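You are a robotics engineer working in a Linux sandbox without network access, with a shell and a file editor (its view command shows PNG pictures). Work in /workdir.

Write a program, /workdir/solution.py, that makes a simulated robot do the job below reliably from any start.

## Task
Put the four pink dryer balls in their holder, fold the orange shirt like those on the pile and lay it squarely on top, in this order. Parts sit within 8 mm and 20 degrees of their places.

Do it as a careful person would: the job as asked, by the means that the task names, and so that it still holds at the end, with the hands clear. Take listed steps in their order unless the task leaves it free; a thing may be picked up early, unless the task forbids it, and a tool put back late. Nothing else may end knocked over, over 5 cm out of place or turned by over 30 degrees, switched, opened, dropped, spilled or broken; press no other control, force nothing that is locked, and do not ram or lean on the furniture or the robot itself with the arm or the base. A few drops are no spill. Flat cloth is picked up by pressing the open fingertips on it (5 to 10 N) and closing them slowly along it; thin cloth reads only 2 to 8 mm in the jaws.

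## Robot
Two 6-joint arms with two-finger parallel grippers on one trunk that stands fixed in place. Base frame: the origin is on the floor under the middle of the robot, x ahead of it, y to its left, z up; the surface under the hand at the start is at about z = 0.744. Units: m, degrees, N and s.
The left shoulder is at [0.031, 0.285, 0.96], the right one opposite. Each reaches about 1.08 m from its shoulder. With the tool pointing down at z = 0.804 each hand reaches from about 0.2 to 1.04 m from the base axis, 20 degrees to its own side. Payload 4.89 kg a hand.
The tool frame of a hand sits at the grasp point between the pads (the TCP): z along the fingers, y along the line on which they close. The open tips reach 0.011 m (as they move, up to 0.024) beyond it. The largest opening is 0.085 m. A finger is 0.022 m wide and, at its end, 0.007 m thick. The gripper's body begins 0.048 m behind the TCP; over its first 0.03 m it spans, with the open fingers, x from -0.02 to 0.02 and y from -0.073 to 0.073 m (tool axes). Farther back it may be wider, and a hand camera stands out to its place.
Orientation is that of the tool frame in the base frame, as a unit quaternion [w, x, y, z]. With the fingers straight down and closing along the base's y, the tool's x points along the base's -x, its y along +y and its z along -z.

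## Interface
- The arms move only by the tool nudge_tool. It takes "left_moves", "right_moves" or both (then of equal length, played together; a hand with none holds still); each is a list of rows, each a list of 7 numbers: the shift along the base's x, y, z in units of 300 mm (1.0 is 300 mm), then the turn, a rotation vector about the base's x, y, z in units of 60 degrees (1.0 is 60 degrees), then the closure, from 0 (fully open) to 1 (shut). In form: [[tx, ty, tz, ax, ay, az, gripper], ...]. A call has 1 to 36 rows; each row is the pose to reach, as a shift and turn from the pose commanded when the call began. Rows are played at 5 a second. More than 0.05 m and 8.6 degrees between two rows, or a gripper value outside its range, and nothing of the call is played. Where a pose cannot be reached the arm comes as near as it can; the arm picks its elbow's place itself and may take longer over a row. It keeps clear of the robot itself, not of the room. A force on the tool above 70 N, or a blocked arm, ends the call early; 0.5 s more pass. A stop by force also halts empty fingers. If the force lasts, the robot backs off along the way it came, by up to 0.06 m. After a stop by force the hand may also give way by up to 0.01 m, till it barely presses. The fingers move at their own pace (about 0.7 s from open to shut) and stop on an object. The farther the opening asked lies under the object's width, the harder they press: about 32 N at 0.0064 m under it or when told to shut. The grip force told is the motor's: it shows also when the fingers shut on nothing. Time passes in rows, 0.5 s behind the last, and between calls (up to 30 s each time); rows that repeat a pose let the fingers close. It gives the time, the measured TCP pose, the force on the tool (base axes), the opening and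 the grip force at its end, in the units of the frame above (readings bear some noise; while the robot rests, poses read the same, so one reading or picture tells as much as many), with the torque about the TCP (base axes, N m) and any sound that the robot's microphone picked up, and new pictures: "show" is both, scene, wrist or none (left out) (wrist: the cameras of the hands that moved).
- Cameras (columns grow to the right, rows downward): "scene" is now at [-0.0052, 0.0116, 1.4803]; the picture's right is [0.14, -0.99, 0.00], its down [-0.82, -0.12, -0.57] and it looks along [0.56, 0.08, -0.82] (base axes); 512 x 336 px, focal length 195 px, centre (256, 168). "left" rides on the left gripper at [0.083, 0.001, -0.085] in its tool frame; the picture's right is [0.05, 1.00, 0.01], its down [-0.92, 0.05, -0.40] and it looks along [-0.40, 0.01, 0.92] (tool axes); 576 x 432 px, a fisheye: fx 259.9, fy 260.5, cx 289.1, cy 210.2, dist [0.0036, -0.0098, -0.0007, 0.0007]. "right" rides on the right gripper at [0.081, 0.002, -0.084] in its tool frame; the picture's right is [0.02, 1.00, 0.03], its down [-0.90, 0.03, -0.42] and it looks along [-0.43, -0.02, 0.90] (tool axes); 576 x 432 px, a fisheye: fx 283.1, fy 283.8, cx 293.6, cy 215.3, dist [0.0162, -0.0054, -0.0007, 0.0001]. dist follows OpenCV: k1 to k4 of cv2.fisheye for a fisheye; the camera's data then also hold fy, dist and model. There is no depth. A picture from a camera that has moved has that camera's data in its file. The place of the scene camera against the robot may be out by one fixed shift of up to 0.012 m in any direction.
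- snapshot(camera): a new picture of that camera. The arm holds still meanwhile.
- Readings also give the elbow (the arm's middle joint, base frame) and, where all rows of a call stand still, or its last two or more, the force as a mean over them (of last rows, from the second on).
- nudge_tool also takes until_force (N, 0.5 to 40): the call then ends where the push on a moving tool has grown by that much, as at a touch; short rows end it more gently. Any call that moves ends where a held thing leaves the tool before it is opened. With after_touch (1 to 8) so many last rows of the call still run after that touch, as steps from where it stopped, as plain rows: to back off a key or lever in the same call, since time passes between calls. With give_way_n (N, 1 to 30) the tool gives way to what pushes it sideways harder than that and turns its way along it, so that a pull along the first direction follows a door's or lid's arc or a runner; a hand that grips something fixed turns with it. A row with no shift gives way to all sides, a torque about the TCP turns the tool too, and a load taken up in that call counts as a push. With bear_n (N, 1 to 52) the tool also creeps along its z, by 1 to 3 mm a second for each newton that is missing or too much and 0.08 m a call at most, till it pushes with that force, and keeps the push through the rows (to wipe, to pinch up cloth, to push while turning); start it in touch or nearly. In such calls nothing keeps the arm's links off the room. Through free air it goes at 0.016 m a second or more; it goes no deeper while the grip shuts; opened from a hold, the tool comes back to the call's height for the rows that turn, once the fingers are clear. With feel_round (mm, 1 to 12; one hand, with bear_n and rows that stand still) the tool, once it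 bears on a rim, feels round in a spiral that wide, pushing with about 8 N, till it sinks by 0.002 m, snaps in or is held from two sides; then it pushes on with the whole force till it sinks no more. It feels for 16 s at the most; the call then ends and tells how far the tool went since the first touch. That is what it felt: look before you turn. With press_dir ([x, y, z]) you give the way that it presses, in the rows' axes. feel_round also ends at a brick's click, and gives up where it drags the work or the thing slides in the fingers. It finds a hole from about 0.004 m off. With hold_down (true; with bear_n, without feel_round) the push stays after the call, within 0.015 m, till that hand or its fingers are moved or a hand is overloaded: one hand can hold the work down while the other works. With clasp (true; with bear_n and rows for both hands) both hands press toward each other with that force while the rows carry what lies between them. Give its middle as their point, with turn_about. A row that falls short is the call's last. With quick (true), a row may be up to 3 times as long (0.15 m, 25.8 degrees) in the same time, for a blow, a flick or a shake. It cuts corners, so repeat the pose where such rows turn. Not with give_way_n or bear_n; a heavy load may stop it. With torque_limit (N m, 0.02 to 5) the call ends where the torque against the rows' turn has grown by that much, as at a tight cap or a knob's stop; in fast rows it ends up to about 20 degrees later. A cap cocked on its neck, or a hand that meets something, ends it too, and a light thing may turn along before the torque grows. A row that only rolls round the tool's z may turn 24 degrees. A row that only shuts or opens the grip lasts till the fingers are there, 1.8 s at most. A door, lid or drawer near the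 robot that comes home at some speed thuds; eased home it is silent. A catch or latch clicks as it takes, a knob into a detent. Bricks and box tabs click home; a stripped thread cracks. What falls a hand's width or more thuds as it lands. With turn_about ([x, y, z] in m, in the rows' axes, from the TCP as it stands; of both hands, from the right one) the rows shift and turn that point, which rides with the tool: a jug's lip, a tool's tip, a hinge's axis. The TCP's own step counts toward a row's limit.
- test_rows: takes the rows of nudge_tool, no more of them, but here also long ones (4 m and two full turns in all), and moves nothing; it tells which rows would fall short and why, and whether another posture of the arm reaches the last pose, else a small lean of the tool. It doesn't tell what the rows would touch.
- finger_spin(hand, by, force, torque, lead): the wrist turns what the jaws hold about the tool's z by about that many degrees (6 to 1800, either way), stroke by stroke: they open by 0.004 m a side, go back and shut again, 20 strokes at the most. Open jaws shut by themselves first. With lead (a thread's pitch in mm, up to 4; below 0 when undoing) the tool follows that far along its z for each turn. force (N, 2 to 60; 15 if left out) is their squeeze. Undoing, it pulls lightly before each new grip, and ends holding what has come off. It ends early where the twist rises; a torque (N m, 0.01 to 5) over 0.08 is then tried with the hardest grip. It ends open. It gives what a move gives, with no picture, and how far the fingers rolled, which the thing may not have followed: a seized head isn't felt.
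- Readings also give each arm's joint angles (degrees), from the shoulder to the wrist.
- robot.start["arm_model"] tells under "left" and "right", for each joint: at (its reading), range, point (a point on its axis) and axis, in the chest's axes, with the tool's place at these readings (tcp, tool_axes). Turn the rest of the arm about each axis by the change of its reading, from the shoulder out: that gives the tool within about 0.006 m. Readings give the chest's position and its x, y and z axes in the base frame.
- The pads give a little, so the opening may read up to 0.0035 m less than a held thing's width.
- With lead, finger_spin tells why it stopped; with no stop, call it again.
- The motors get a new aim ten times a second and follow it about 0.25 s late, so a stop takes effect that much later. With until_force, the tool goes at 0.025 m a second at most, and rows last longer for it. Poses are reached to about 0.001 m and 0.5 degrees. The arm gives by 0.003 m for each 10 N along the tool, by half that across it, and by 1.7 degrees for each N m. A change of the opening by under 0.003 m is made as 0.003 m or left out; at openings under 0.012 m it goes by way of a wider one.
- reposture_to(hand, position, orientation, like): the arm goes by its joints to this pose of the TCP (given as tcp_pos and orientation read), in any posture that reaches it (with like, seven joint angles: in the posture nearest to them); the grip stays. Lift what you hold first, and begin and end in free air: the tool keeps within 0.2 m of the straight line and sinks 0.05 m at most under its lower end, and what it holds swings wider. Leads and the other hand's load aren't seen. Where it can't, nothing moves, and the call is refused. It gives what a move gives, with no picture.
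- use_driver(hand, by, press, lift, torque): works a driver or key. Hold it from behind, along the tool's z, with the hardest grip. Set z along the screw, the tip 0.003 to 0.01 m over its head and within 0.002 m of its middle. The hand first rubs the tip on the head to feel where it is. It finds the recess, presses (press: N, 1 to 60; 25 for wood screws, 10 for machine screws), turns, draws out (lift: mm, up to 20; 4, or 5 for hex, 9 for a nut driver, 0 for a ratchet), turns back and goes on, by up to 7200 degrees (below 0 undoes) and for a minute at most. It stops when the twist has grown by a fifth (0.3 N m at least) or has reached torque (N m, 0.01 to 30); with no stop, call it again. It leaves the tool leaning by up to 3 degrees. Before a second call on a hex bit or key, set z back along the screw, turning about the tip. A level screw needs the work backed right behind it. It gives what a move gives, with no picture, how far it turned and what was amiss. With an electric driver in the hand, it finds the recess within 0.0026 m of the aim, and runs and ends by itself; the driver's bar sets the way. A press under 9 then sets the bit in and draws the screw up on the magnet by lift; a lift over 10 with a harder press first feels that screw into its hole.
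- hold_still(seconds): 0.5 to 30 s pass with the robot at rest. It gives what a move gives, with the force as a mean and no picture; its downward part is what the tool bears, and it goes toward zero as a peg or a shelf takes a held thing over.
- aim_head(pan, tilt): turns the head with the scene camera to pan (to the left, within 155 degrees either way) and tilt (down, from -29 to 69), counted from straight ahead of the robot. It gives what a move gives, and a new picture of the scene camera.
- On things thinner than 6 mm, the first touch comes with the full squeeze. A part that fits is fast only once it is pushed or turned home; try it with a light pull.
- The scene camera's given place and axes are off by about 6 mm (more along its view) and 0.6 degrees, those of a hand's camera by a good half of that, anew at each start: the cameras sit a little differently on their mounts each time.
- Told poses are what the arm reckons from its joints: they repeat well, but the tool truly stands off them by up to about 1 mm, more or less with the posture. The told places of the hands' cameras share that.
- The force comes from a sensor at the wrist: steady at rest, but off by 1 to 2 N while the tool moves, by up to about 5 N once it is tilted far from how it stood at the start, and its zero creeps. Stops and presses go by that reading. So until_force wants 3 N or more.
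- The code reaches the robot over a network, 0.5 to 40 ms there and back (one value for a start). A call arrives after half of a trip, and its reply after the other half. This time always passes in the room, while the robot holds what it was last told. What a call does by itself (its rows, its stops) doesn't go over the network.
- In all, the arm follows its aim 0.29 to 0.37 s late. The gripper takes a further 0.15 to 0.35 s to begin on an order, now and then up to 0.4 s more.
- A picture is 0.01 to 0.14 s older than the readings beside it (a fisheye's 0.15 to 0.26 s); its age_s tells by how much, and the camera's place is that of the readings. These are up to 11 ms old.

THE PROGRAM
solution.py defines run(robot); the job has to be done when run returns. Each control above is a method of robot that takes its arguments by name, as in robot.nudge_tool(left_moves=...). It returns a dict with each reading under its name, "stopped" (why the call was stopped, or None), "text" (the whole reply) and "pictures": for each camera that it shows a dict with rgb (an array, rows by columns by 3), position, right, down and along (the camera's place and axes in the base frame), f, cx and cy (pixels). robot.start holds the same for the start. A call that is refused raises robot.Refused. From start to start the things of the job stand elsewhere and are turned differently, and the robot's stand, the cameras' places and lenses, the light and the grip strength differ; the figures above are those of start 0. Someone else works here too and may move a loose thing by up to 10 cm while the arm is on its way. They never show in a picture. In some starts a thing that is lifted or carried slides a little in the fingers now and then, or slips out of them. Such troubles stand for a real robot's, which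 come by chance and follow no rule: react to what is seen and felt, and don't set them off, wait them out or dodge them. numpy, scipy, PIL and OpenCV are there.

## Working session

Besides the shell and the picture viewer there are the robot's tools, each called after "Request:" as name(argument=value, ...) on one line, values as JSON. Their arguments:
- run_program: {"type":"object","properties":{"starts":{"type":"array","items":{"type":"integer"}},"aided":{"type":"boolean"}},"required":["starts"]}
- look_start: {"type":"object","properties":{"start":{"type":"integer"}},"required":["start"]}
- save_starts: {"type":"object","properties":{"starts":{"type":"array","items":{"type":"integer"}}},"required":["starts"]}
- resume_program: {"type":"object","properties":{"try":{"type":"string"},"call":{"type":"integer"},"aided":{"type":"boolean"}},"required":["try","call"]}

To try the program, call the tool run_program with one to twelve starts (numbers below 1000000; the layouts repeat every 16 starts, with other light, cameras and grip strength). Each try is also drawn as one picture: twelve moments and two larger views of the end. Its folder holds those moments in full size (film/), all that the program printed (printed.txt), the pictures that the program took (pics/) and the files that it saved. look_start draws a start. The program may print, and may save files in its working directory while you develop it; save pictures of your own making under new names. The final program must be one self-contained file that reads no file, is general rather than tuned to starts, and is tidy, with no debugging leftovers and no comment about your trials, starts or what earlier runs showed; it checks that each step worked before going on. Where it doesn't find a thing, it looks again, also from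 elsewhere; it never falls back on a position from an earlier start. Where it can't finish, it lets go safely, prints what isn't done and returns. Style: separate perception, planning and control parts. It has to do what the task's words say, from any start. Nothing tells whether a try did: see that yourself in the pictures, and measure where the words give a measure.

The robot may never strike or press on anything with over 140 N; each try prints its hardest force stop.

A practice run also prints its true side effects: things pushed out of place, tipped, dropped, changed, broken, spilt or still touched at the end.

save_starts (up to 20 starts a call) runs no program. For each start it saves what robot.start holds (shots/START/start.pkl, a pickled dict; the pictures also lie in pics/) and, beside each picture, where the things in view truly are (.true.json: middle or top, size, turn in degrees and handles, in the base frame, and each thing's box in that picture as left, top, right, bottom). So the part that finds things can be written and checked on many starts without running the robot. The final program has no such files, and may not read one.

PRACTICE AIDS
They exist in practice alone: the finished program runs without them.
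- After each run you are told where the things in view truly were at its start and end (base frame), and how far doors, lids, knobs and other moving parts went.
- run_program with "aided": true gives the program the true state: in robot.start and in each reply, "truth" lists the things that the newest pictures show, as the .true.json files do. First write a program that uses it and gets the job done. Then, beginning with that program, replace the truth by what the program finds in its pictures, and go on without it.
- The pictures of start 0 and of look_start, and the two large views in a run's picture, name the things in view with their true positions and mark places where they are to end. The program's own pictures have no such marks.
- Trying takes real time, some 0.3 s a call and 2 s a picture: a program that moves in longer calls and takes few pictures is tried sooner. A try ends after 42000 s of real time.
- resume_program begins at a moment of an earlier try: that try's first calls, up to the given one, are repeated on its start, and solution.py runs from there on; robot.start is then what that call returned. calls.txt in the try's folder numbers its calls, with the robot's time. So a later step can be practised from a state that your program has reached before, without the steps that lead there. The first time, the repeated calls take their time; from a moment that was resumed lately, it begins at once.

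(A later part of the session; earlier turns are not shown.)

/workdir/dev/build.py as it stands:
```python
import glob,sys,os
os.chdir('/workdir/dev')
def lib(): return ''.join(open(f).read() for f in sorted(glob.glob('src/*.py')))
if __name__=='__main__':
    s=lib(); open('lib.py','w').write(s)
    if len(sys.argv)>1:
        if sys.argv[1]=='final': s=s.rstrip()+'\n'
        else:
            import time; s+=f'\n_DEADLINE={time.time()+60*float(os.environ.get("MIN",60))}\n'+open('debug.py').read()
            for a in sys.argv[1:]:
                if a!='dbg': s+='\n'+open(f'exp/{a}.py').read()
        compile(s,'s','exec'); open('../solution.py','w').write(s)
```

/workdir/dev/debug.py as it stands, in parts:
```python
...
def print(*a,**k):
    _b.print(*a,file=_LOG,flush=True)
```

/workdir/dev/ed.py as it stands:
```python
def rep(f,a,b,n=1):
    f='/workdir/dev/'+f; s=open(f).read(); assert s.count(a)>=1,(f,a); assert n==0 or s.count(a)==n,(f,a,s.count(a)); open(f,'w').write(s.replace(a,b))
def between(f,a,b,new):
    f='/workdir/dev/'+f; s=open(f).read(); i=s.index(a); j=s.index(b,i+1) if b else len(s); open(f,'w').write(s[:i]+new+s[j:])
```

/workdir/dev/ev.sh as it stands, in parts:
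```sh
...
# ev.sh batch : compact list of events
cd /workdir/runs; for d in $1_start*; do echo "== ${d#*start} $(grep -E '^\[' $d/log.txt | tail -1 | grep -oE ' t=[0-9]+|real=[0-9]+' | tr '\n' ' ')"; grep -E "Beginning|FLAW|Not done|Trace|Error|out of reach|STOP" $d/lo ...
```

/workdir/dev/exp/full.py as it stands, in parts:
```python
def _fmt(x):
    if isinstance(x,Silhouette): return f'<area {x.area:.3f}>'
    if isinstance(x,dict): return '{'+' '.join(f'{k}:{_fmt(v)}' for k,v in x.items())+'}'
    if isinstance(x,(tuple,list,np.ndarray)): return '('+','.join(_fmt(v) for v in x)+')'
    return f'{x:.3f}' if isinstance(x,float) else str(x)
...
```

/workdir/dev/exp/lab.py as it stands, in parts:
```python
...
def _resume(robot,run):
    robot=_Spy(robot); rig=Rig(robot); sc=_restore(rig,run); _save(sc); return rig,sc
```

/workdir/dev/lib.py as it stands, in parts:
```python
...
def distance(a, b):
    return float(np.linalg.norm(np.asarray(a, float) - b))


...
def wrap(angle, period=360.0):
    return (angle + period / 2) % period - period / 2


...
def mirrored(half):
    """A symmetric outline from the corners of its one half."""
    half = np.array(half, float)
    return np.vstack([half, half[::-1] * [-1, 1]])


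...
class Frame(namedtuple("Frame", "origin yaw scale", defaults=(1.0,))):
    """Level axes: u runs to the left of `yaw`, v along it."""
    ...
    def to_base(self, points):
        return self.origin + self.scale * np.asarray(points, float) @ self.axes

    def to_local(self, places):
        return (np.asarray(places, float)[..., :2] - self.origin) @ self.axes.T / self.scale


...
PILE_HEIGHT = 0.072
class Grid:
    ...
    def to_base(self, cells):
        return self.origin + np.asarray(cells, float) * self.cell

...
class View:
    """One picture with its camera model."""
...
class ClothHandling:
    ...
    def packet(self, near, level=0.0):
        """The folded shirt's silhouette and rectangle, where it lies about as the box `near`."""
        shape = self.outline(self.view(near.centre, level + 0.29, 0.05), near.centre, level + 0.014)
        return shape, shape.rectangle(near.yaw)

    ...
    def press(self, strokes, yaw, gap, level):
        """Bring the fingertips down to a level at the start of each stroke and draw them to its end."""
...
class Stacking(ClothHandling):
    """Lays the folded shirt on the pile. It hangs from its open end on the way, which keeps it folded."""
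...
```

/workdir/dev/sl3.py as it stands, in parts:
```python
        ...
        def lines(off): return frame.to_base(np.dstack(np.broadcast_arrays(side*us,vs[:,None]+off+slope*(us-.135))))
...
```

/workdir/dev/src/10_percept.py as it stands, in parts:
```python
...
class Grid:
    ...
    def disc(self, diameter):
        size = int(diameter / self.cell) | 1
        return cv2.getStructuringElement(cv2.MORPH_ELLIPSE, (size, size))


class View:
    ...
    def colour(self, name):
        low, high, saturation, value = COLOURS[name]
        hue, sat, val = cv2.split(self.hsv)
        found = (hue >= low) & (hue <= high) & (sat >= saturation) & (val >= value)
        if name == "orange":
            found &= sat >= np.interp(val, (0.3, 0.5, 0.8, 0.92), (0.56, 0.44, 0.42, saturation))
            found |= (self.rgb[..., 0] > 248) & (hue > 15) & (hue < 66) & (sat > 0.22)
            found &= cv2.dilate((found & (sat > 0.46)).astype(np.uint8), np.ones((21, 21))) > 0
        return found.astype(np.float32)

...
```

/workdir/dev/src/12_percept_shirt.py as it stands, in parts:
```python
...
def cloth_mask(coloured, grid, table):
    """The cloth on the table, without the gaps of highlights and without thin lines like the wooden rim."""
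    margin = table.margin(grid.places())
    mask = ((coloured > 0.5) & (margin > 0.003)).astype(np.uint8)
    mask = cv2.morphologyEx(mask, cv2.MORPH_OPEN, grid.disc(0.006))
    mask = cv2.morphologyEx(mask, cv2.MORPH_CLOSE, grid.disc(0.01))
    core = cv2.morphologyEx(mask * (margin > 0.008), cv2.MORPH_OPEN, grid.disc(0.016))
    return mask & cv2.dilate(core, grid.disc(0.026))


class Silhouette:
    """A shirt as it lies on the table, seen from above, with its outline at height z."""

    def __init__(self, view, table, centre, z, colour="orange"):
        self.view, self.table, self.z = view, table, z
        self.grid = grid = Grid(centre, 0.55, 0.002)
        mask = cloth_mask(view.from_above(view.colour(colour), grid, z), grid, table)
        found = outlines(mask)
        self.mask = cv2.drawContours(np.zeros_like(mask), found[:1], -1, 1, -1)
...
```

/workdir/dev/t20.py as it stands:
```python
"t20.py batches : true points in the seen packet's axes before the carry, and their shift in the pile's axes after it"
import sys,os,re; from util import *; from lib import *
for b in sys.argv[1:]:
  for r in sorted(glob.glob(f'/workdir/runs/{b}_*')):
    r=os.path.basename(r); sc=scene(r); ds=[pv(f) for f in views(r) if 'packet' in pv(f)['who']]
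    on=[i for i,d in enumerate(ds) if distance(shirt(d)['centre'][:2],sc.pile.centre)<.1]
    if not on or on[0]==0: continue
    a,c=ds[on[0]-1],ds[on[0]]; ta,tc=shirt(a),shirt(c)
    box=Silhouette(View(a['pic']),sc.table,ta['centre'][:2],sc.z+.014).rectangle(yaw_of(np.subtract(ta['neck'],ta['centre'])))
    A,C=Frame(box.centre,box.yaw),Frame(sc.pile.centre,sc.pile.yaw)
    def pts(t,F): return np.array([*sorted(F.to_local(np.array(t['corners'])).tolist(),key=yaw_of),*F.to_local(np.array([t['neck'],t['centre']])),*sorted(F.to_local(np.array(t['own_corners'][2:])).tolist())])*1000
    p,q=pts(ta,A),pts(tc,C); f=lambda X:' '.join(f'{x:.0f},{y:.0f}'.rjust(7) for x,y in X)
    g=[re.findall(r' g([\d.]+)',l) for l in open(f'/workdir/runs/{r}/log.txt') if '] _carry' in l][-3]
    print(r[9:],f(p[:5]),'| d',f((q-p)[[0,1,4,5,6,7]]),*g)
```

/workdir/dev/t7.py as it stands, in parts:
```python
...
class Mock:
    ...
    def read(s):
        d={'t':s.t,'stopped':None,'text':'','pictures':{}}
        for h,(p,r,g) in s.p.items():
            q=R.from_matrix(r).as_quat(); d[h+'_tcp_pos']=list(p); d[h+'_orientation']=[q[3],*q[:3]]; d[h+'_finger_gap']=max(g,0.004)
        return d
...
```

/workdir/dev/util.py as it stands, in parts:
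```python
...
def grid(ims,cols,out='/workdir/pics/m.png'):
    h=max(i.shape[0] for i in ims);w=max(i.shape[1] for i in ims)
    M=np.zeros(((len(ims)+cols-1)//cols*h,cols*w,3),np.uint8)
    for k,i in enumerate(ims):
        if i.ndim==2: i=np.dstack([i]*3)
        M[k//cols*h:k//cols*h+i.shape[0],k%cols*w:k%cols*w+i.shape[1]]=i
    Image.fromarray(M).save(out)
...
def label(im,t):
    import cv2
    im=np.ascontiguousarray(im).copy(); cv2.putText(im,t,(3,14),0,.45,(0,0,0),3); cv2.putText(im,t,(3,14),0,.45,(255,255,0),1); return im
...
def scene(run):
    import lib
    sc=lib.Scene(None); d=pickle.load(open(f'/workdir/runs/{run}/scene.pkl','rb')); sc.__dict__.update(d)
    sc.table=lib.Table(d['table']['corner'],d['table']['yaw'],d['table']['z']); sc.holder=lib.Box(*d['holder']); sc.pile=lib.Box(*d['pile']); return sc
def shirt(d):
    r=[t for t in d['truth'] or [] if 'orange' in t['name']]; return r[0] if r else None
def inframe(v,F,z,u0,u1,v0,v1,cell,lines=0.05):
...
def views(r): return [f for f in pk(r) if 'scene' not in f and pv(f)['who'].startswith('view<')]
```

View /workdir/pics/m.png

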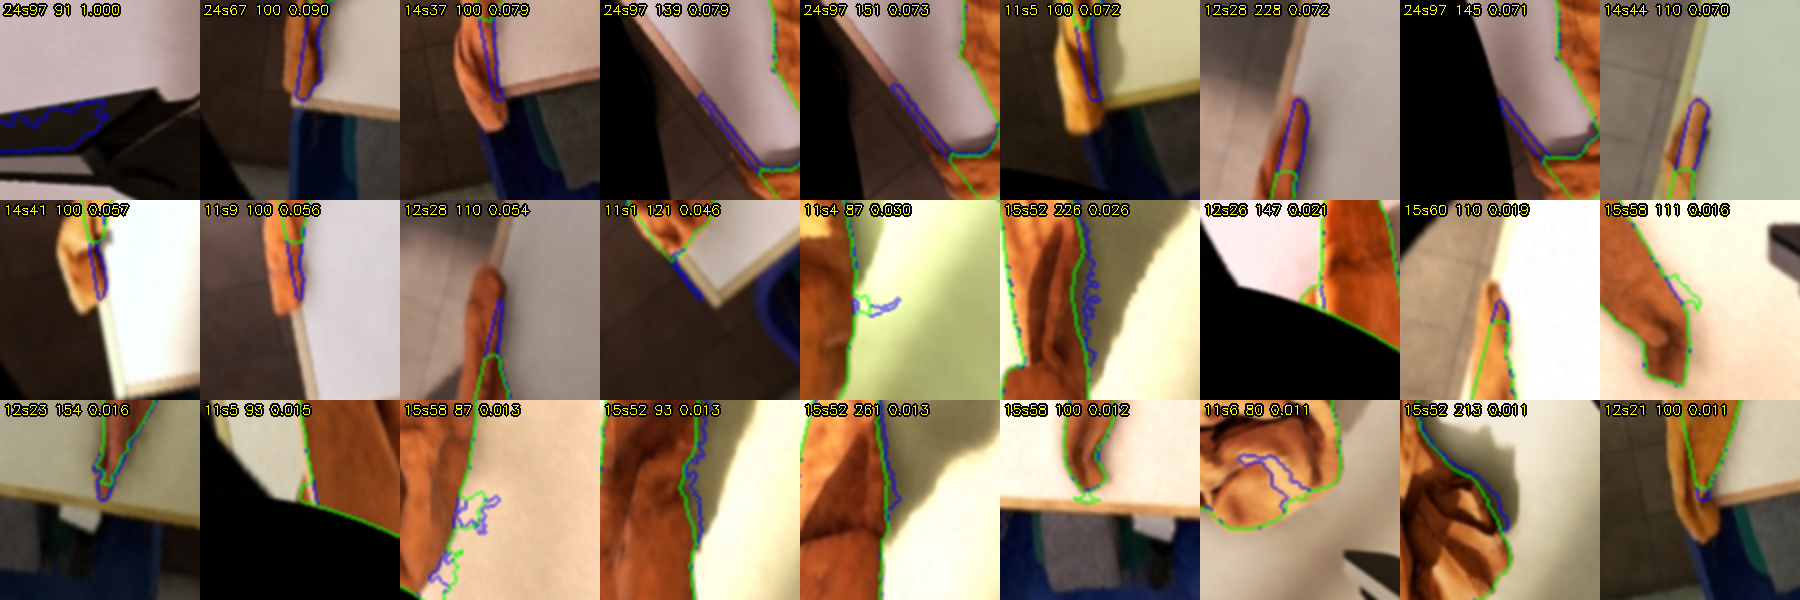

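```bash
cd /workdir/dev; cat > e1.py <<'E'
from ed import *
between('src/12_percept_shirt.py','    mask = ((coloured > 0.5)','class Silhouette','''    mask = cv2.morphologyEx((coloured > 0.5).astype(np.uint8), cv2.MORPH_OPEN, grid.disc(0.006))
    mask = cv2.morphologyEx(mask, cv2.MORPH_CLOSE, grid.disc(0.01))
    core = cv2.morphologyEx(mask, cv2.MORPH_OPEN, grid.disc(0.016)) * (margin > 0.016)
    return mask & cv2.dilate(core, grid.disc(0.026)) & (margin > 0.003)


''')
rep('src/10_percept.py','(sat > 0.22)','(sat > 0.27)')
E
python3 e1.py; python3 build.py; sed -i 's/L\[:27\]/L[:18]/' t24.py; python3 t24.py; cp ../pics/m.png ../pics/m2.png; cat t19.py; python3 t19.py 024s67 024s71 024s79 024s70 024s72 024s76 024s81 024s68 024s77
```

```text
024_start97 88 hang 0.896 0.4
44
"t19.py 012s22 ... : flat / strip / packet of the last attempt"
import cv2,sys; from util import *; from lib import *
ims=[]
for a in sys.argv[1:]:
    r=a.replace('s','_start'); sc=scene(r); fs=[f for f in views(r) if 'silhouette' in pv(f)['who'] or 'packet' in pv(f)['who']]
    W=[pv(f)['who'] for f in fs]
    pi=[i for i,w in enumerate(W) if 'packet' in w and 'silh' in W[i-1]][-1]; sp=[i for i in range(pi) if '_flat' in W[i]][-1]
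    v=View(pv(fs[sp])['pic']); G=find_body(Silhouette(v,sc.table,v.pos[:2],sc.z+.004),-15)
    row=[]
    for f,z,w,v0 in ((fs[pi-1],.016,.105,-.2),(fs[pi],.022,.105,-.2)):
        d=pv(f); im,px=inframe(View(d['pic']),G,sc.z+z,-w,w,v0,.21,.0012,0.04); t=shirt(d)
        row.append(label(im,a+(f" {(t['top_z']-sc.z)*1000:.0f}/{(t['centre'][2]-sc.z)*1000:.0f}" if t else '')))
    fl=inframe(v,G,sc.z+.004,-.42,.42,-.2,.21,.0048,0)[0]; row[1][-fl.shape[0]:,:fl.shape[1]]=fl[:,:row[1].shape[1]]
    ims.append(np.hstack(row))
grid(ims,4)
```

View /workdir/pics/m2.png

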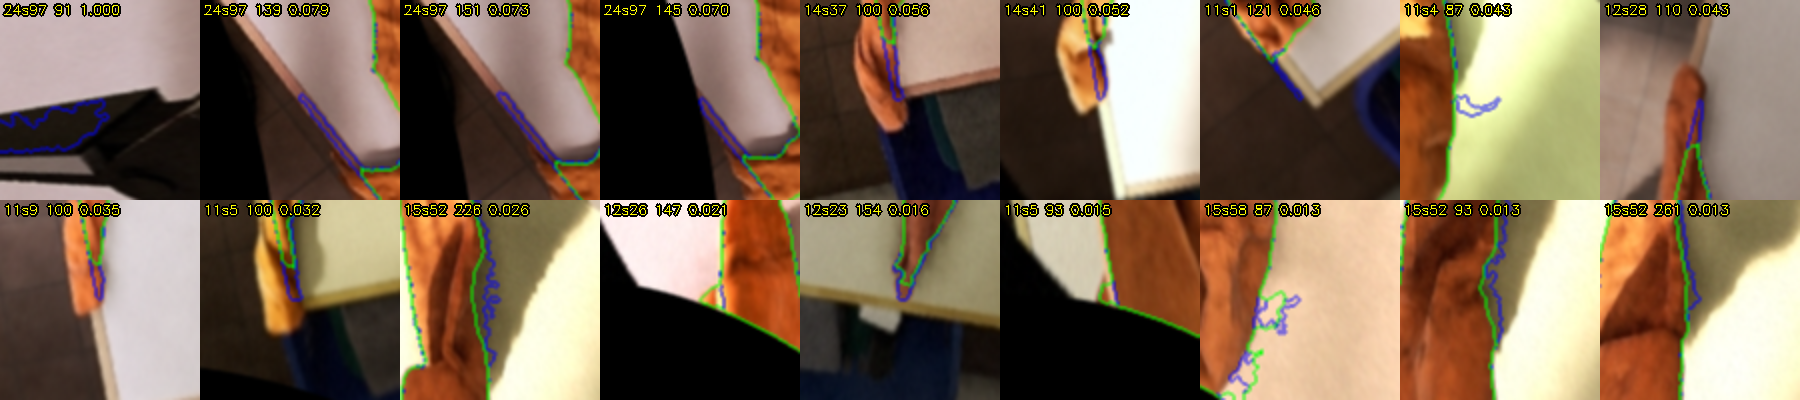

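View /workdir/pics/m.png

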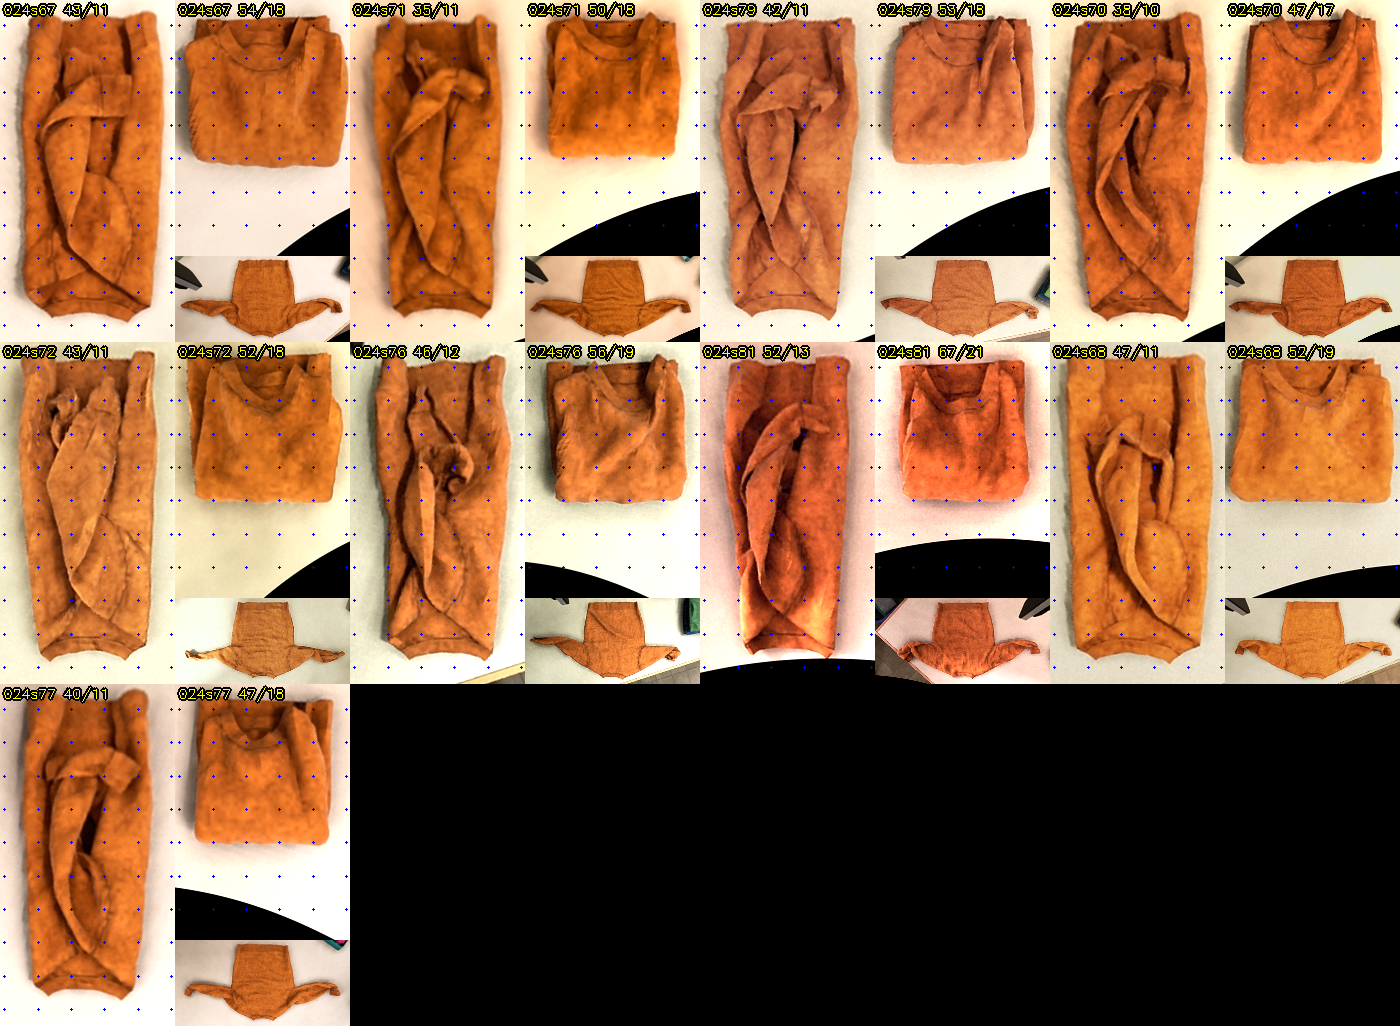

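```bash
cd /workdir/dev; cat > t25.py <<'E'
"all looks at the packet from the table to the end"
import cv2,sys; from util import *; from lib import *
rows=[]
for s in sys.argv[2:]:
    r=f'{sys.argv[1]}_start{s}'; sc=scene(r); fs=[f for f in views(r) if 'packet' in pv(f)['who']]; ims=[]
    for f in fs:
        d=pv(f); F=Frame(sc.pile.centre,sc.pile.yaw); t=shirt(d)
        if distance(t['centre'][:2],F.origin)>.1: continue
        im,px=inframe(View(d['pic']),F,sc.z+.088,-.12,.12,-.12,.12,.0011,0)
        cv2.polylines(im,[px(mirrored([(.5,-.5),(.5,.5)])*sc.pile.size[::-1])],True,(0,0,255),1)
        for c in t['corners']: cv2.circle(im,tuple(px(F.to_local(c)).tolist()),3,(0,255,255),-1)
        ims.append(label(im,s+f" top {t['top_z']-sc.z-.071:.3f}"))
    rows.append(np.hstack(ims))
w=1750; lines=[[]]
for x in rows:
    if sum(i.shape[1] for i in lines[-1])+x.shape[1]>w: lines.append([])
    lines[-1].append(x)
grid([np.hstack(l) for l in lines],1)
E
python3 t25.py 024 64 67 68 71 77 79 72 70 76 81; for s in 64 67 68 70 71 72 76 77 79; do echo $s $(grep -A2 "_pull_taut<" ../runs/024_start$s/log.txt | grep -oE "F\[[^]]*\]|> _pull_taut.*|STOP stopped in row [0-9]+"); done
```

```text
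64 F[-2.9,-0.2,0.5] F[0.7,2.3,-2.3] STOP stopped in row 9 > _pull_taut 0.003
67 F[-1.5,-0.3,0.9] F[1.4,1.2,1.4] STOP stopped in row 7 > _pull_taut 0.001
68 F[0.7,-2.3,-2.8] F[-0.7,0.0,1.4] > _pull_taut 0.008 F[-0.2,-1.2,-2.9] F[-0.6,-0.4,0.5]
70 F[-3.2,-1.4,-2.3] F[0.6,2.1,0.2] STOP stopped in row 6 > _pull_taut 0.000
71 F[-1.8,-3.6,2.1] F[1.4,1.4,-1.2] STOP stopped in row 7 > _pull_taut 0.001
72 F[-1.9,-5.6,0.0] F[-1.1,4.1,-0.9] STOP stopped in row 10 > _pull_taut 0.005
76 F[-0.6,-3.0,1.2] F[0.3,2.0,0.6] > _pull_taut 0.008 F[4.2,-0.4,2.3] F[-0.2,-0.9,0.2]
77 F[-1.3,-2.3,-0.6] F[-0.1,1.0,-1.4] > _pull_taut 0.008 F[-0.9,-0.7,-0.8] F[-0.3,1.3,-0.8]
79 F[1.8,0.0,-0.1] F[1.1,-3.8,-0.4] > _pull_taut 0.008 F[0.4,1.2,0.0] F[2.0,-3.0,-0.9]
```

View /workdir/pics/m.png

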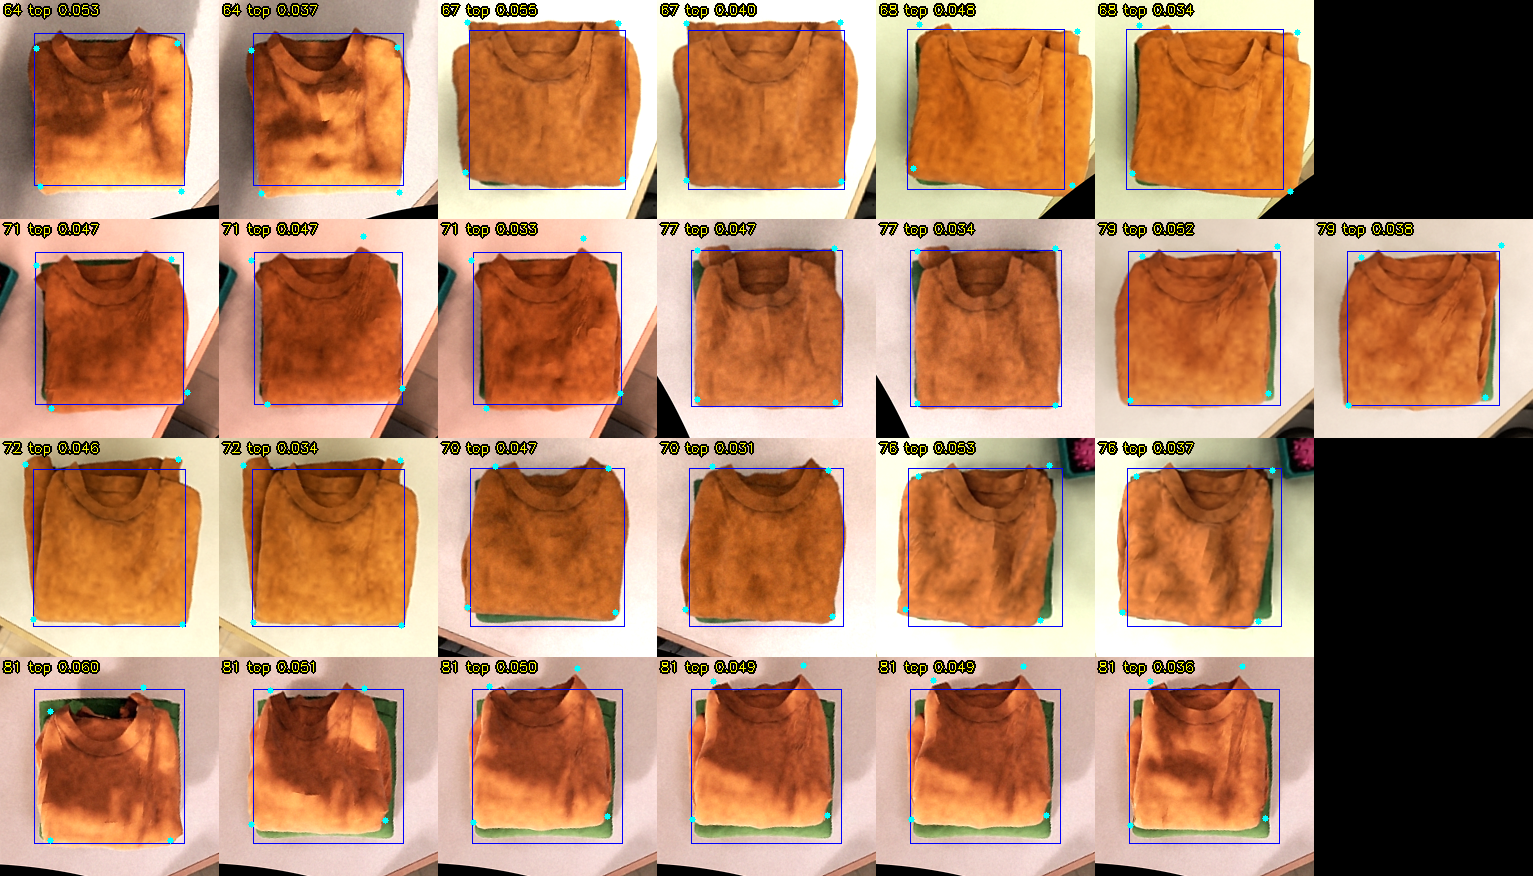

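```bash
cd /workdir/dev; python3 t20.py 015; cat hm.py; python3 hm.py 5 024:end; cat exp/lab.py exp/labrun.py exp/full.py | head -90
```

```text
48 -76,-75  73,-82   87,80  -73,87   -0,81 | d    -6,6   -4,-2   -3,-7   -4,-1    2,-3   -1,-6 5.6 7.3
49 -83,-76  77,-75   72,86  -95,84   -4,75 | d   -6,-0  -8,-10   -2,-3   -2,-6   -5,-5    1,-4 3.7
51 -74,-72  74,-76   82,92  -61,90   21,73 | d  -1,-10    1,-1   -6,-7   -3,-6    1,-6   -7,-6 5.1 6.1
52 -78,-75  88,-79   95,81  -84,82    1,79 | d  -8,-12   -14,7  -17,-8  -15,-2   -6,-3  -22,-0 6.4 7.2
54 -85,-75  72,-76   89,64  -98,84   -9,83 | d   -0,-3    2,-2    -0,0    0,-3    2,-2    1,-3 4.8 7.0
55 -80,-75  77,-84   73,77  -90,74  -16,83 | d  -10,-3  -6,-11    2,-8  -4,-10    6,-4   -3,-2 4.5 7.3
56 -84,-80  76,-77   67,84  -96,83    3,79 | d   -9,-2  -7,-26   -1,-9  -6,-19    1,-8 -22,-30 4.8 5.3
58 -84,-76  83,-82   87,88  -81,90    7,85 | d   -4,-3   -0,-2   -4,-5   -3,-5    3,-6   -3,-6 5.3 7.7
60 -76,-72  69,-77   65,87  -89,87  -14,70 | d   12,-9   13,12  16,-13    5,-4    4,-4  -2,-11 4.4 6.8
61 -87,-81  84,-78   66,86  -88,86  -13,75 | d  -17,-6 -10,-21  -5,-14 -12,-25  -3,-13 -10,-22 4.3 6.5
63 -85,-82  86,-90   92,68  -83,71    1,77 | d   5,-12   -2,-2   -8,-4   -5,-4   -3,-2   -8,-5 6.9 7.6
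65 -74,-73  75,-71   88,73  -67,89    9,70 | d    -9,5 -13,-17   -5,-9   -4,-9  -6,-16   -3,-8 3.7
"hm.py cols run[:tag,tag] ... : stereo height maps"
import cv2,sys; from util import *; from lib import *
def heights(d,long):
    F=Frame(*d['frame']); cell=.0012; L=.21 if long else .115
    U,V=np.meshgrid(np.arange(.115,-.115,-cell),np.arange(L,-L,-cell)); P=F.to_base(np.dstack([U,V]))
    vs=[View(p) for p in d['pics']]; hs=np.arange(-.002,.066,.0015); C=[];M=[]
    fe=[cv2.GaussianBlur(v.light,(0,0),.9)-cv2.GaussianBlur(v.light,(0,0),4) for v in vs]
    fe=[f/np.sqrt(cv2.GaussianBlur(f*f,(0,0),4)+1e-4) for f in fe]; og=[v.colour('orange') for v in vs]
    for h in hs:
        S=np.array([v.sample(f,P,d['z']+h) for v,f in zip(vs,fe)]); m=np.min([v.sample(o,P,d['z']+h) for v,o in zip(vs,og)],0)
        C.append(cv2.GaussianBlur(np.minimum(S.var(0),.6)+.3*(1-m),(0,0),3.5)); M.append(m)
    k=np.argmin(C,0); H=cv2.medianBlur(hs[k].astype(np.float32),5); m=np.take_along_axis(np.array(M),k[None],0)[0]>.5
    im=cv2.remap(vs[0].rgb,vs[0].project(np.dstack([P,d['z']+cv2.GaussianBlur(np.where(m,H,.012),(0,0),6)])).astype(np.float32),None,cv2.INTER_CUBIC)
    im=np.clip(im*(215/np.percentile(im[m][:,0],70)),0,255).astype(np.uint8)
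    return H,m,im
if __name__=='__main__':
  ims=[]
  for a in sys.argv[2:]:
    r,*tags=a.split(':')
    for f in sorted(glob.glob(f"/workdir/runs/{r.replace('s','_start') if 's' in r else r+'_*'}/st*.pkl")):
        d=pv(f)
        if tags and d['tag'] not in tags[0].split(','): continue
        H,m,im=heights(d,d['tag'][:4] in('flat','side','tuck','stri'))
        col=cv2.applyColorMap(np.clip(np.floor(H/.005)*.005/.055*255,0,255).astype(np.uint8),cv2.COLORMAP_TURBO)[...,::-1]*m[...,None]
        h=H[cv2.erode(m.astype(np.uint8),np.ones((7,7)))>0]*1000; t=d['truth']
        s=f"{np.percentile(h,10):.0f}/{np.median(h):.0f}/{np.percentile(h,90):.0f} sd{h.std():.1f}"
        ims.append(np.vstack([label(im,f.split('/')[3].replace('_start','s')+' '+d['tag']+(f" {1000*(t['top_z']-d['z']):.0f}" if t else '')),label(col,s)]))
  grid(ims,int(sys.argv[1]))
def _stereo(cl, frame, v, level, tag, h=0.26):
    hand=nearer_hand(frame.to_base([0,v])); pics=[]
    cl.view(frame.to_base([0,v]), level+h, 0.05); base=cl.rig.aim[hand]
    for d in ((0,0),(0,.06),(-.06,0),(0,-.06)):
        if any(d): cl.rig.move(Leg({hand:Pose(base.pos+at(d,0))},BRISK),pause(2))
        pics.append(cl.rig.robot.snapshot(camera=hand)['pictures'][hand])
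    t=cl.rig.robot.shirt; z=cl.scene.z+level
    if t: print('STEREO',tag,cl.rig.robot.n,f"top {1000*(t['top_z']-z):.0f} mean {1000*(t['centre'][2]-z):.0f}")
    _pickle.dump({'pics':pics,'frame':(frame.to_base([0,v]),frame.yaw),'z':z,'truth':t,'tag':tag},open(f'st{cl.rig.robot.n:03d}_{tag}.pkl','wb'))
def _pat(cl, places, level, lean=68, gap=0.06, low=0.012, yaw=None):
    hand=nearer_hand(*places); z=cl.scene.z+level
    rot=tool_axes(outward_yaw(hand,places[0]) if yaw is None else nearest_yaw(hand,places[0],yaw),lean)
    P=lambda p,h:{hand:tips_pose(at(p,z+h),rot,gap)}
    print('PAT strain',[strain(hand,P(p,low)[hand],cl.scene.ground) for p in places])
    cl.travel(P(places[0],.06),*[l for p in places for l in (Leg(P(p,.05)),Leg(P(p,low),.12),pause(1),Leg(P(p,.05),.12))])
def _resume(robot,run):
    robot=_Spy(robot); rig=Rig(robot); sc=_restore(rig,run); _save(sc); return rig,sc
def run(robot):
    import traceback
    try: _lab(robot)
    except Exception: print(traceback.format_exc())
def _fmt(x):
    if isinstance(x,Silhouette): return f'<area {x.area:.3f}>'
    if isinstance(x,dict): return '{'+' '.join(f'{k}:{_fmt(v)}' for k,v in x.items())+'}'
    if isinstance(x,(tuple,list,np.ndarray)): return '('+','.join(_fmt(v) for v in x)+')'
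    return f'{x:.3f}' if isinstance(x,float) else str(x)
def _trace(owner,name):
    f=owner[name] if isinstance(owner,dict) else getattr(owner,name)
    def g(*a,**k):
        r=f(*a,**k); print('   >',name,_fmt(r)); return r
    if isinstance(owner,dict): owner[name]=g
    else: setattr(owner,name,g)
for _n in ('find_body','find_sleeve_end','sleeve_turned_under','shows_front','find_neckline','hanging_length','plan_fold_frame','plan_cuff_frame','find_top_shirt','collar_grip'): _trace(globals(),_n)
for _n in ('span','rectangle'): _trace(Silhouette,_n)
_pc=plan_carry
def plan_carry(*a):
    c=_pc(*a)
    if c: print('   > carry',_fmt(c.grips),[[np.degrees(np.arcsin(np.abs(p.rot[2,1::-1]))).round().tolist() for p in st.values()] for st in c.laying])
    return c
def _logged(name):
    f=globals()[name]
    def g(shape,packet,pile):
        print('   FLAW',name,f(shape,packet,pile),'size',_fmt(packet.size),'pile',_fmt(pile.size),'out',_fmt(float(np.percentile(box_distance(packet,shape.outline),99))),'off',_fmt(Frame(pile.centre,pile.yaw).to_local(packet.centre)),'skew',_fmt(float(wrap(packet.yaw-pile.yaw))))
        return f(shape,packet,pile) if _STRICT else None
    globals()[name]=g
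_STRICT=True
_logged('fold_flaw'); _logged('stack_flaw')
_plain_run,_plain_fold=run,fold_and_stack
def fold_and_stack(rig,scene):
    _save(scene); print('BALLS DONE',rig.robot.n)
    try: return _plain_fold(rig,scene)
    finally: _save(scene)
def run(robot):
    import traceback
    try: _plain_run(_Spy(robot))
    except Exception: print(traceback.format_exc())
```

View /workdir/pics/m.png

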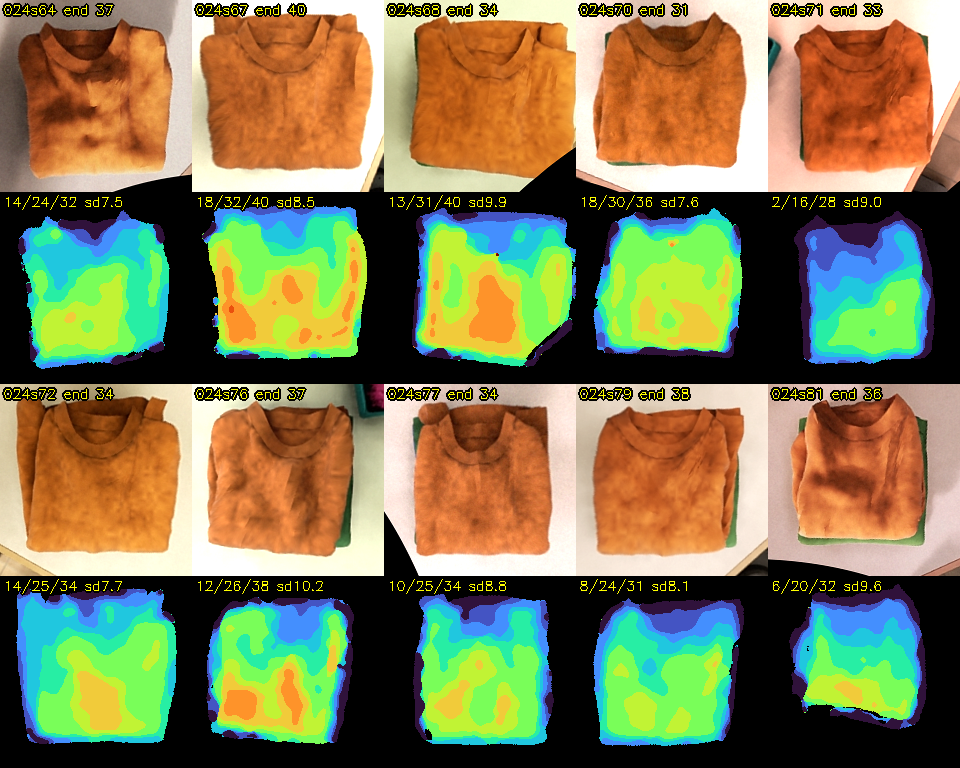

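```bash
cd /workdir/dev; for r in ../runs/024_start{64,67,68,70,71,72,76,77,79,81} ../runs/015_start{52,60,61}; do echo ${r#*start} $(grep "> carry" $r/log.txt | tail -1 | sed 's/\.000//g; s/\.0\b//g'); done; sed -n '/> carry/,/STEREO laid/p' ../runs/024_start68/log.txt | sed -E 's/ real=[0-9]+//; s/ dt=[0-9.]+//' | cut -c1-200; grep -B14 "> carry" ../runs/024_start68/log.txt | grep ">"; grep -n "STEREO laid" -A4 ../runs/024_start{68,76,81}/log.txt | cut -c1-150
```

```text
64 > carry {left:((0.060,0.045),0.030,-90,-1,20) right:((-0.060,0.045),0.030,90,1,20)} [[[43, 28], [31, 19]], [[53, 19], [40, 19]], [[50, 0], [50, 0]]]
67 > carry {left:((0.072,0.050),0.030,-90,-1,20) right:((-0.066,0.050),0.030,90,1,20)} [[[43, 28], [17, 28]], [[53, 19], [31, 19]], [[50, 0], [40, 0]]]
68 > carry {left:((0.058,0.047),0.036,-90,-1,60) right:((-0.058,0.047),0.036,90,1,-0)} [[[54, 14], [34, 30]], [[63, 14], [46, 20]], [[47, 10], [50, 0]]]
70 > carry {left:((0.050,0.048),0.030,-90,-1,-20) right:((-0.052,0.048),0.030,90,1,-0)} [[[44, 19], [29, 10]], [[40, 19], [46, 20]], [[50, 0], [50, 0]]]
71 > carry {left:((0.051,0.045),0.030,-90,-1,0) right:((-0.051,0.045),0.030,90,1,-0)} [[[34, 30], [19, 20]], [[42, 30], [29, 10]], [[46, 20], [49, 10]]]
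72 > carry {left:((0.062,0.050),0.030,-90,-1,-20) right:((-0.057,0.050),0.030,90,1,-0)} [[[36, 9], [34, 30]], [[40, 19], [46, 20]], [[50, 0], [50, 0]]]
76 > carry {left:((0.054,0.045),0.030,-90,-1,-20) right:((-0.054,0.045),0.030,90,1,-0)} [[[52, 9], [9, 30]], [[50, 0], [19, 20]], [[52, 9], [10, 0]]]
77 > carry {left:((0.048,0.049),0.036,-90,-1,0) right:((-0.047,0.049),0.036,90,1,-0)} [[[39, 10], [34, 30]], [[49, 10], [46, 20]], [[50, 0], [50, 0]]]
79 > carry {left:((0.053,0.047),0.030,-90,-1,0) right:((-0.056,0.047),0.030,90,1,-40)} [[[34, 30], [53, 23]], [[46, 20], [59, 15]], [[50, 0], [50, 0]]]
81 > carry {right:((0,0.038),0.048,180,1,0)} [[[10, 0]], [[30, 0]], [[50, 0]]]
52 > carry {left:((0.062,0.045),0.030,-90,-1,60) right:((-0.063,0.045),0.030,90,1,-0)} [[[54, 14], [34, 30]], [[63, 14], [46, 20]], [[47, 10], [50, 0]]]
60 > carry {left:((0.056,0.046),0.030,-90,-1,0) right:((-0.057,0.046),0.030,90,1,-0)} [[[29, 40], [9, 30]], [[49, 10], [9, 20]], [[29, 10], [10, 10]]]
61 > carry {left:((0.066,0.047),0.030,-90,-1,0) right:((-0.068,0.047),0.030,90,1,-0)} [[[39, 10], [34, 30]], [[49, 10], [46, 20]], [[50, 0], [50, 0]]]
   > carry {left:((0.058,0.047),0.036,-90.000,-1.000,60.000) right:((-0.058,0.047),0.036,90.000,1.000,-0.000)} [[[54.0, 14.0], [34.0, 30.0]], [[63.0, 14.0], [46.0, 20.0]], [[47.0, 10.0], [50.0, 0.0]]]
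[145] scoop<_carry<run rows=13q t=310.0 cpu=1.6 l:[0.893,0.19,0.792] F[-0.2,-0.6,-2.2] g79.2 r:[0.851,0.013,0.792] F[-1.5,-0.3,1.5] g81.3 
[146] scoop<_carry<run rows=3 t=311.6 l:[0.894,0.177,0.789] F[-0.2,-0.5,-2.9] g60.1 r:[0.851,0.016,0.788] F[-0.9,-0.3,1.2] g60.5 
[147] scoop<_carry<run rows=3 t=313.4 l:[0.897,0.162,0.785] F[-0.2,0.4,-0.3] g42.0 r:[0.854,0.022,0.784] F[-1.5,-0.5,0.8] g42.4 
[148] scoop<_carry<run rows=3 t=319.4 l:[0.899,0.145,0.78] F[-0.6,-0.1,-0.3] g23.9 r:[0.857,0.028,0.778] F[-1.7,-0.5,2.1] g24.4 
[149] scoop<_carry<run rows=1 t=325.0 l:[0.9,0.144,0.778] F[-0.2,-1.2,-2.5] g5.7 r:[0.857,0.028,0.778] F[-1.4,-0.7,1.4] g6.7 
[150] _carry<run<fold_and_stack rows=16 t=329.0 l:[0.765,0.199,1.004] F[1.8,-1.5,-3.5] g5.3 r:[0.72,0.083,1.007] F[-1.3,-0.1,1.4] g6.7 
[151] _pull_taut<_carry<run rows=10 t=331.6 l:[0.77,0.209,1.005] F[0.7,-2.3,-2.8] g5.3 r:[0.715,0.073,1.007] F[-0.7,0.0,1.4] g6.7 
   > _pull_taut 0.008
[152] _carry<run<fold_and_stack rows=34 t=339.0 l:[0.659,-0.261,1.004] F[-0.2,-1.2,-2.9] g5.3 r:[0.548,-0.346,1.007] F[-0.6,-0.4,0.5] g6.3 
[153] _carry<run<fold_and_stack rows=19 t=343.6 l:[0.742,-0.371,0.853] F[-0.5,-0.8,-2.5] g5.3 r:[0.632,-0.467,0.851] F[-1.8,0.0,2.0] g6.3 
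[154] _carry<run<fold_and_stack rows=11 t=346.4 l:[0.757,-0.298,0.925] F[-0.4,-1.3,-3.3] g35.9 r:[0.6,-0.494,0.923] F[-1.2,0.0,1.7] g36.3 
[155] view<_stereo<run rows=14q t=349.8 l:[0.42,0.58,1.048] F[0.4,-0.6,-0.8] g85.3 r:[0.719,-0.387,0.986] F[-0.2,0.2,0.3] g84.8 
[158] _stereo<run<fold_and_stack rows=3q t=351.1 r:[0.719,-0.327,0.986] F[-1.0,-0.4,0.4] g84.8 
[160] _stereo<run<fold_and_stack rows=4 t=352.5 r:[0.659,-0.388,0.985] F[0.0,0.0,0.2] g84.8 
[162] _stereo<run<fold_and_stack rows=4 t=353.9 r:[0.719,-0.448,0.986] F[-0.3,0.2,0.4] g84.8 
STEREO laid 163 top 48 mean 17
   > rectangle ((0.837,0.105),(0.174,0.192),-22.532)
   > find_neckline (0.72206396,(-0.004,0.044))
   > rectangle ((0.663,-0.378),(0.173,0.176),36.694)
   > find_top_shirt ((0.663,-0.378),(0.176,0.173),-53.306)
   > span {left:0.094 right:-0.094}
   > carry {left:((0.058,0.047),0.036,-90.000,-1.000,60.000) right:((-0.058,0.047),0.036,90.000,1.000,-0.000)} [[[54.0, 14.0], [34.0, 30.0]], [[63.0, 14.0], [46.0, 20.0]], [[47.0, 10.0], [50.0, 0.0]]]
../runs/024_start68/log.txt:151:STEREO laid 163 top 48 mean 17
../runs/024_start68/log.txt-152-[164] view<packet<_smooth_corners rows=3q dt=1.2 t=355.1 real=3141 l:[0.42,0.58,1.048] F[-0.5,0.2,-0.9] g85.3 r:[0.718
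../runs/024_start68/log.txt-153-   > rectangle ((0.649,-0.390),(0.176,0.195),-57.792)
../runs/024_start68/log.txt-154-   > plan_corner_stroke None
../runs/024_start68/log.txt-155-[166] press<_pat_flat<run rows=36q dt=7.9 t=363.0 real=3256 l:[0.42,0.58,1.048] F[-0.1,0.0,-0.5] g85.3 r:[0.618,-0.374
--
../runs/024_start76/log.txt:171:STEREO laid 181 top 53 mean 17
../runs/024_start76/log.txt-172-[182] view<packet<_smooth_corners rows=3q dt=1.3 t=401.1 real=3790 l:[0.419,0.581,1.034] F[0.8,-0.2,0.7] g85.3 r:[0.85
../runs/024_start76/log.txt-173-   > rectangle ((0.790,-0.315),(0.169,0.165),83.196)
../runs/024_start76/log.txt-174-   > plan_corner_stroke None
../runs/024_start76/log.txt-175-[184] press<_pat_flat<run rows=36q dt=8.2 t=409.3 real=3872 l:[0.419,0.58,1.034] F[0.1,0.5,0.2] g85.3 r:[0.804,-0.347,
--
../runs/024_start81/log.txt:206:STEREO laid 175 top 60 mean 20
../runs/024_start81/log.txt-207-[176] view<packet<_smooth_corners rows=3q dt=1.3 t=378.6 real=3603 l:[0.42,0.58,1.036] F[0.8,0.2,-0.1] g84.9 r:[0.287,
../runs/024_start81/log.txt-208-   > rectangle ((0.270,-0.730),(0.150,0.154),-60.566)
../runs/024_start81/log.txt-209-   > plan_corner_stroke ((0.326,-0.733),(0.359,-0.756))
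../runs/024_start81/log.txt-210-[178] press<_smooth_corners<run rows=18q dt=4.3 t=382.9 real=3686 l:[0.42,0.58,1.036] F[0.6,-0.3,-0.8] g84.9 r:[0.358,
```

```bash
cd /workdir/dev; python3 - <<'E'
import glob,re
for b in('014','015','024'):
    o=[]
    for f in sorted(glob.glob(f'../runs/{b}_*/log.txt')):
        s=open(f).read(); i=s.rfind('> carry')
        if i<0: continue
        R=lambda t:[tuple(map(float,m)) for m in re.findall(r'rectangle \(\(.*?\),\((.*?),(.*?)\)',t)]
        a=[tuple(map(float,m)) for m in re.findall(r'fold_flaw.*? size \((.*?),(.*?)\)',s[:i])]; c=R(s[i:])
        if a and c: o.append(f"{f.split('start')[1][:2]}:{1000*(c[0][0]-a[-1][0]):.0f}/{1000*(c[0][1]-a[-1][1]):.0f}")
    print(b,*o)
E
cat > exp/e25.py <<'E'
def _lab(robot):
    rig,sc=_resume(robot,'024_start68'); st=Stacking(rig,sc); pile=sc.pile; F=Frame(pile.centre,pile.yaw)
    def look(tag):
        shape,p=st.packet(pile,PILE_HEIGHT); t=rig.robot.shirt; L=F.to_local(shape.outline)
        g=max([x for x in rig.robot.truth if 'folded' in x['name']] or [t],key=lambda x:x['centre'][2])
        print('LOOK',tag,rig.robot.n,_fmt(F.to_local(p.centre)),_fmt(p.size),'skew %.1f'%wrap(p.yaw-pile.yaw),_fmt(L.min(0)),_fmt(L.max(0)),'true',_fmt(F.to_local(t['centre'])),'top %.3f'%(t['top_z']-sc.z-.071),'pile',_fmt(F.to_local(g['centre'])))
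        return L
    look('start')
    st.press([F.to_base([(.025,-.01),(.05,-.01)])],pile.yaw+90,.07,PILE_HEIGHT+.010); look('pull lead 25')
    st.press([F.to_base([(-.065,-.01),(-.04,-.01)])],pile.yaw+90,.07,PILE_HEIGHT+.010); L=look('pull trail 25')
    e=L[:,0].max()
    st.press([F.to_base([(e+.018,0),(e-.006,0)])],pile.yaw+90,.08,PILE_HEIGHT+.002); L=look('push back 17')
    e=L[:,0].min()
    st.press([F.to_base([(e-.018,0),(e+.012,0)])],pile.yaw+90,.08,PILE_HEIGHT-.002); L=look('push left 23')
E
MIN=120 python3 build.py pre full lab labrun e25; grep -n "^16[3-6] " ../runs/024_start68/calls.txt
```

```text
014
015 48:-5/1 49:-5/-5 51:-6/-2 52:3/-2 54:-4/-7 55:1/-5 56:5/-7 58:1/-4 60:-9/-10 61:-1/-9 63:4/3 65:-14/-12
024 64:-5/0 67:-3/3 68:2/3 70:-14/4 71:-6/-5 72:-2/6 76:-1/-1 77:-3/-7 79:-9/-2 81:-18/0
163:163 353.9 s snapshot
164:164 355.1 s nudge_tool
165:165 355.1 s snapshot
166:166 363.0 s nudge_tool
```

Request:
resume_program(try="024_start68", call=165, aided=true)

```text
start 68: the program ran to its end; ended at 381 s after 14 calls; force stops 0; side effects: none; picture: runs/025_start68/film.png
truly, at the start (base frame, m): ball holder middle [0.969, -0.306, 0.761], turned -117.0 degrees; dryer ball middle [0.683, -0.09, 0.773], turned -77.0 degrees; dryer ball middle [0.778, -0.166, 0.773], turned -97.0 degrees; dryer ball middle [0.918, -0.033, 0.773], turned 178.0 degrees; dryer ball middle [0.773, -0.071, 0.773], turned -17.0 degrees; orange toddler shirt middle [0.711, 0.249, 0.771], its own corners (two of the hem, then the upper outer ends) [[0.622, 0.24, 0.75], [0.634, 0.314, 0.751], [0.733, 0.333, 0.751], [0.766, 0.21, 0.749]], the middle of its top edge [0.776, 0.307, 0.764], 20% lying open; folded toddler shirt middle [0.669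, -0.382, 0.808]; folded toddler shirt middle [0.674, -0.379, 0.783]; folded toddler shirt middle [0.666, -0.378, 0.76]
truly, at the end (base frame, m): ball holder middle [0.968, -0.306, 0.761], turned -117.0 degrees; dryer ball middle [0.924, -0.318, 0.778], turned -79.0 degrees; dryer ball middle [1.012, -0.292, 0.777], turned -116.0 degrees; dryer ball middle [0.985, -0.348, 0.778], turned 175.0 degrees; dryer ball middle [0.952, -0.266, 0.778], turned -17.0 degrees; orange toddler shirt middle [0.655, -0.369, 0.831], its own corners (two of the hem, then the upper outer ends) [[0.701, -0.351, 0.833], [0.62, -0.385, 0.834], [0.639, -0.439, 0.825], [0.691, -0.399, 0.835]], the middle of its top edge [0.71, -0.436, 0.835], 24% lying open; folded toddler shirt middle [0.67, -0.383, 0.805]; folded toddler shirt middle [0.675, -0.379, 0.782]; folded toddler shirt middle [0.666, -0.379, 0.759]
```

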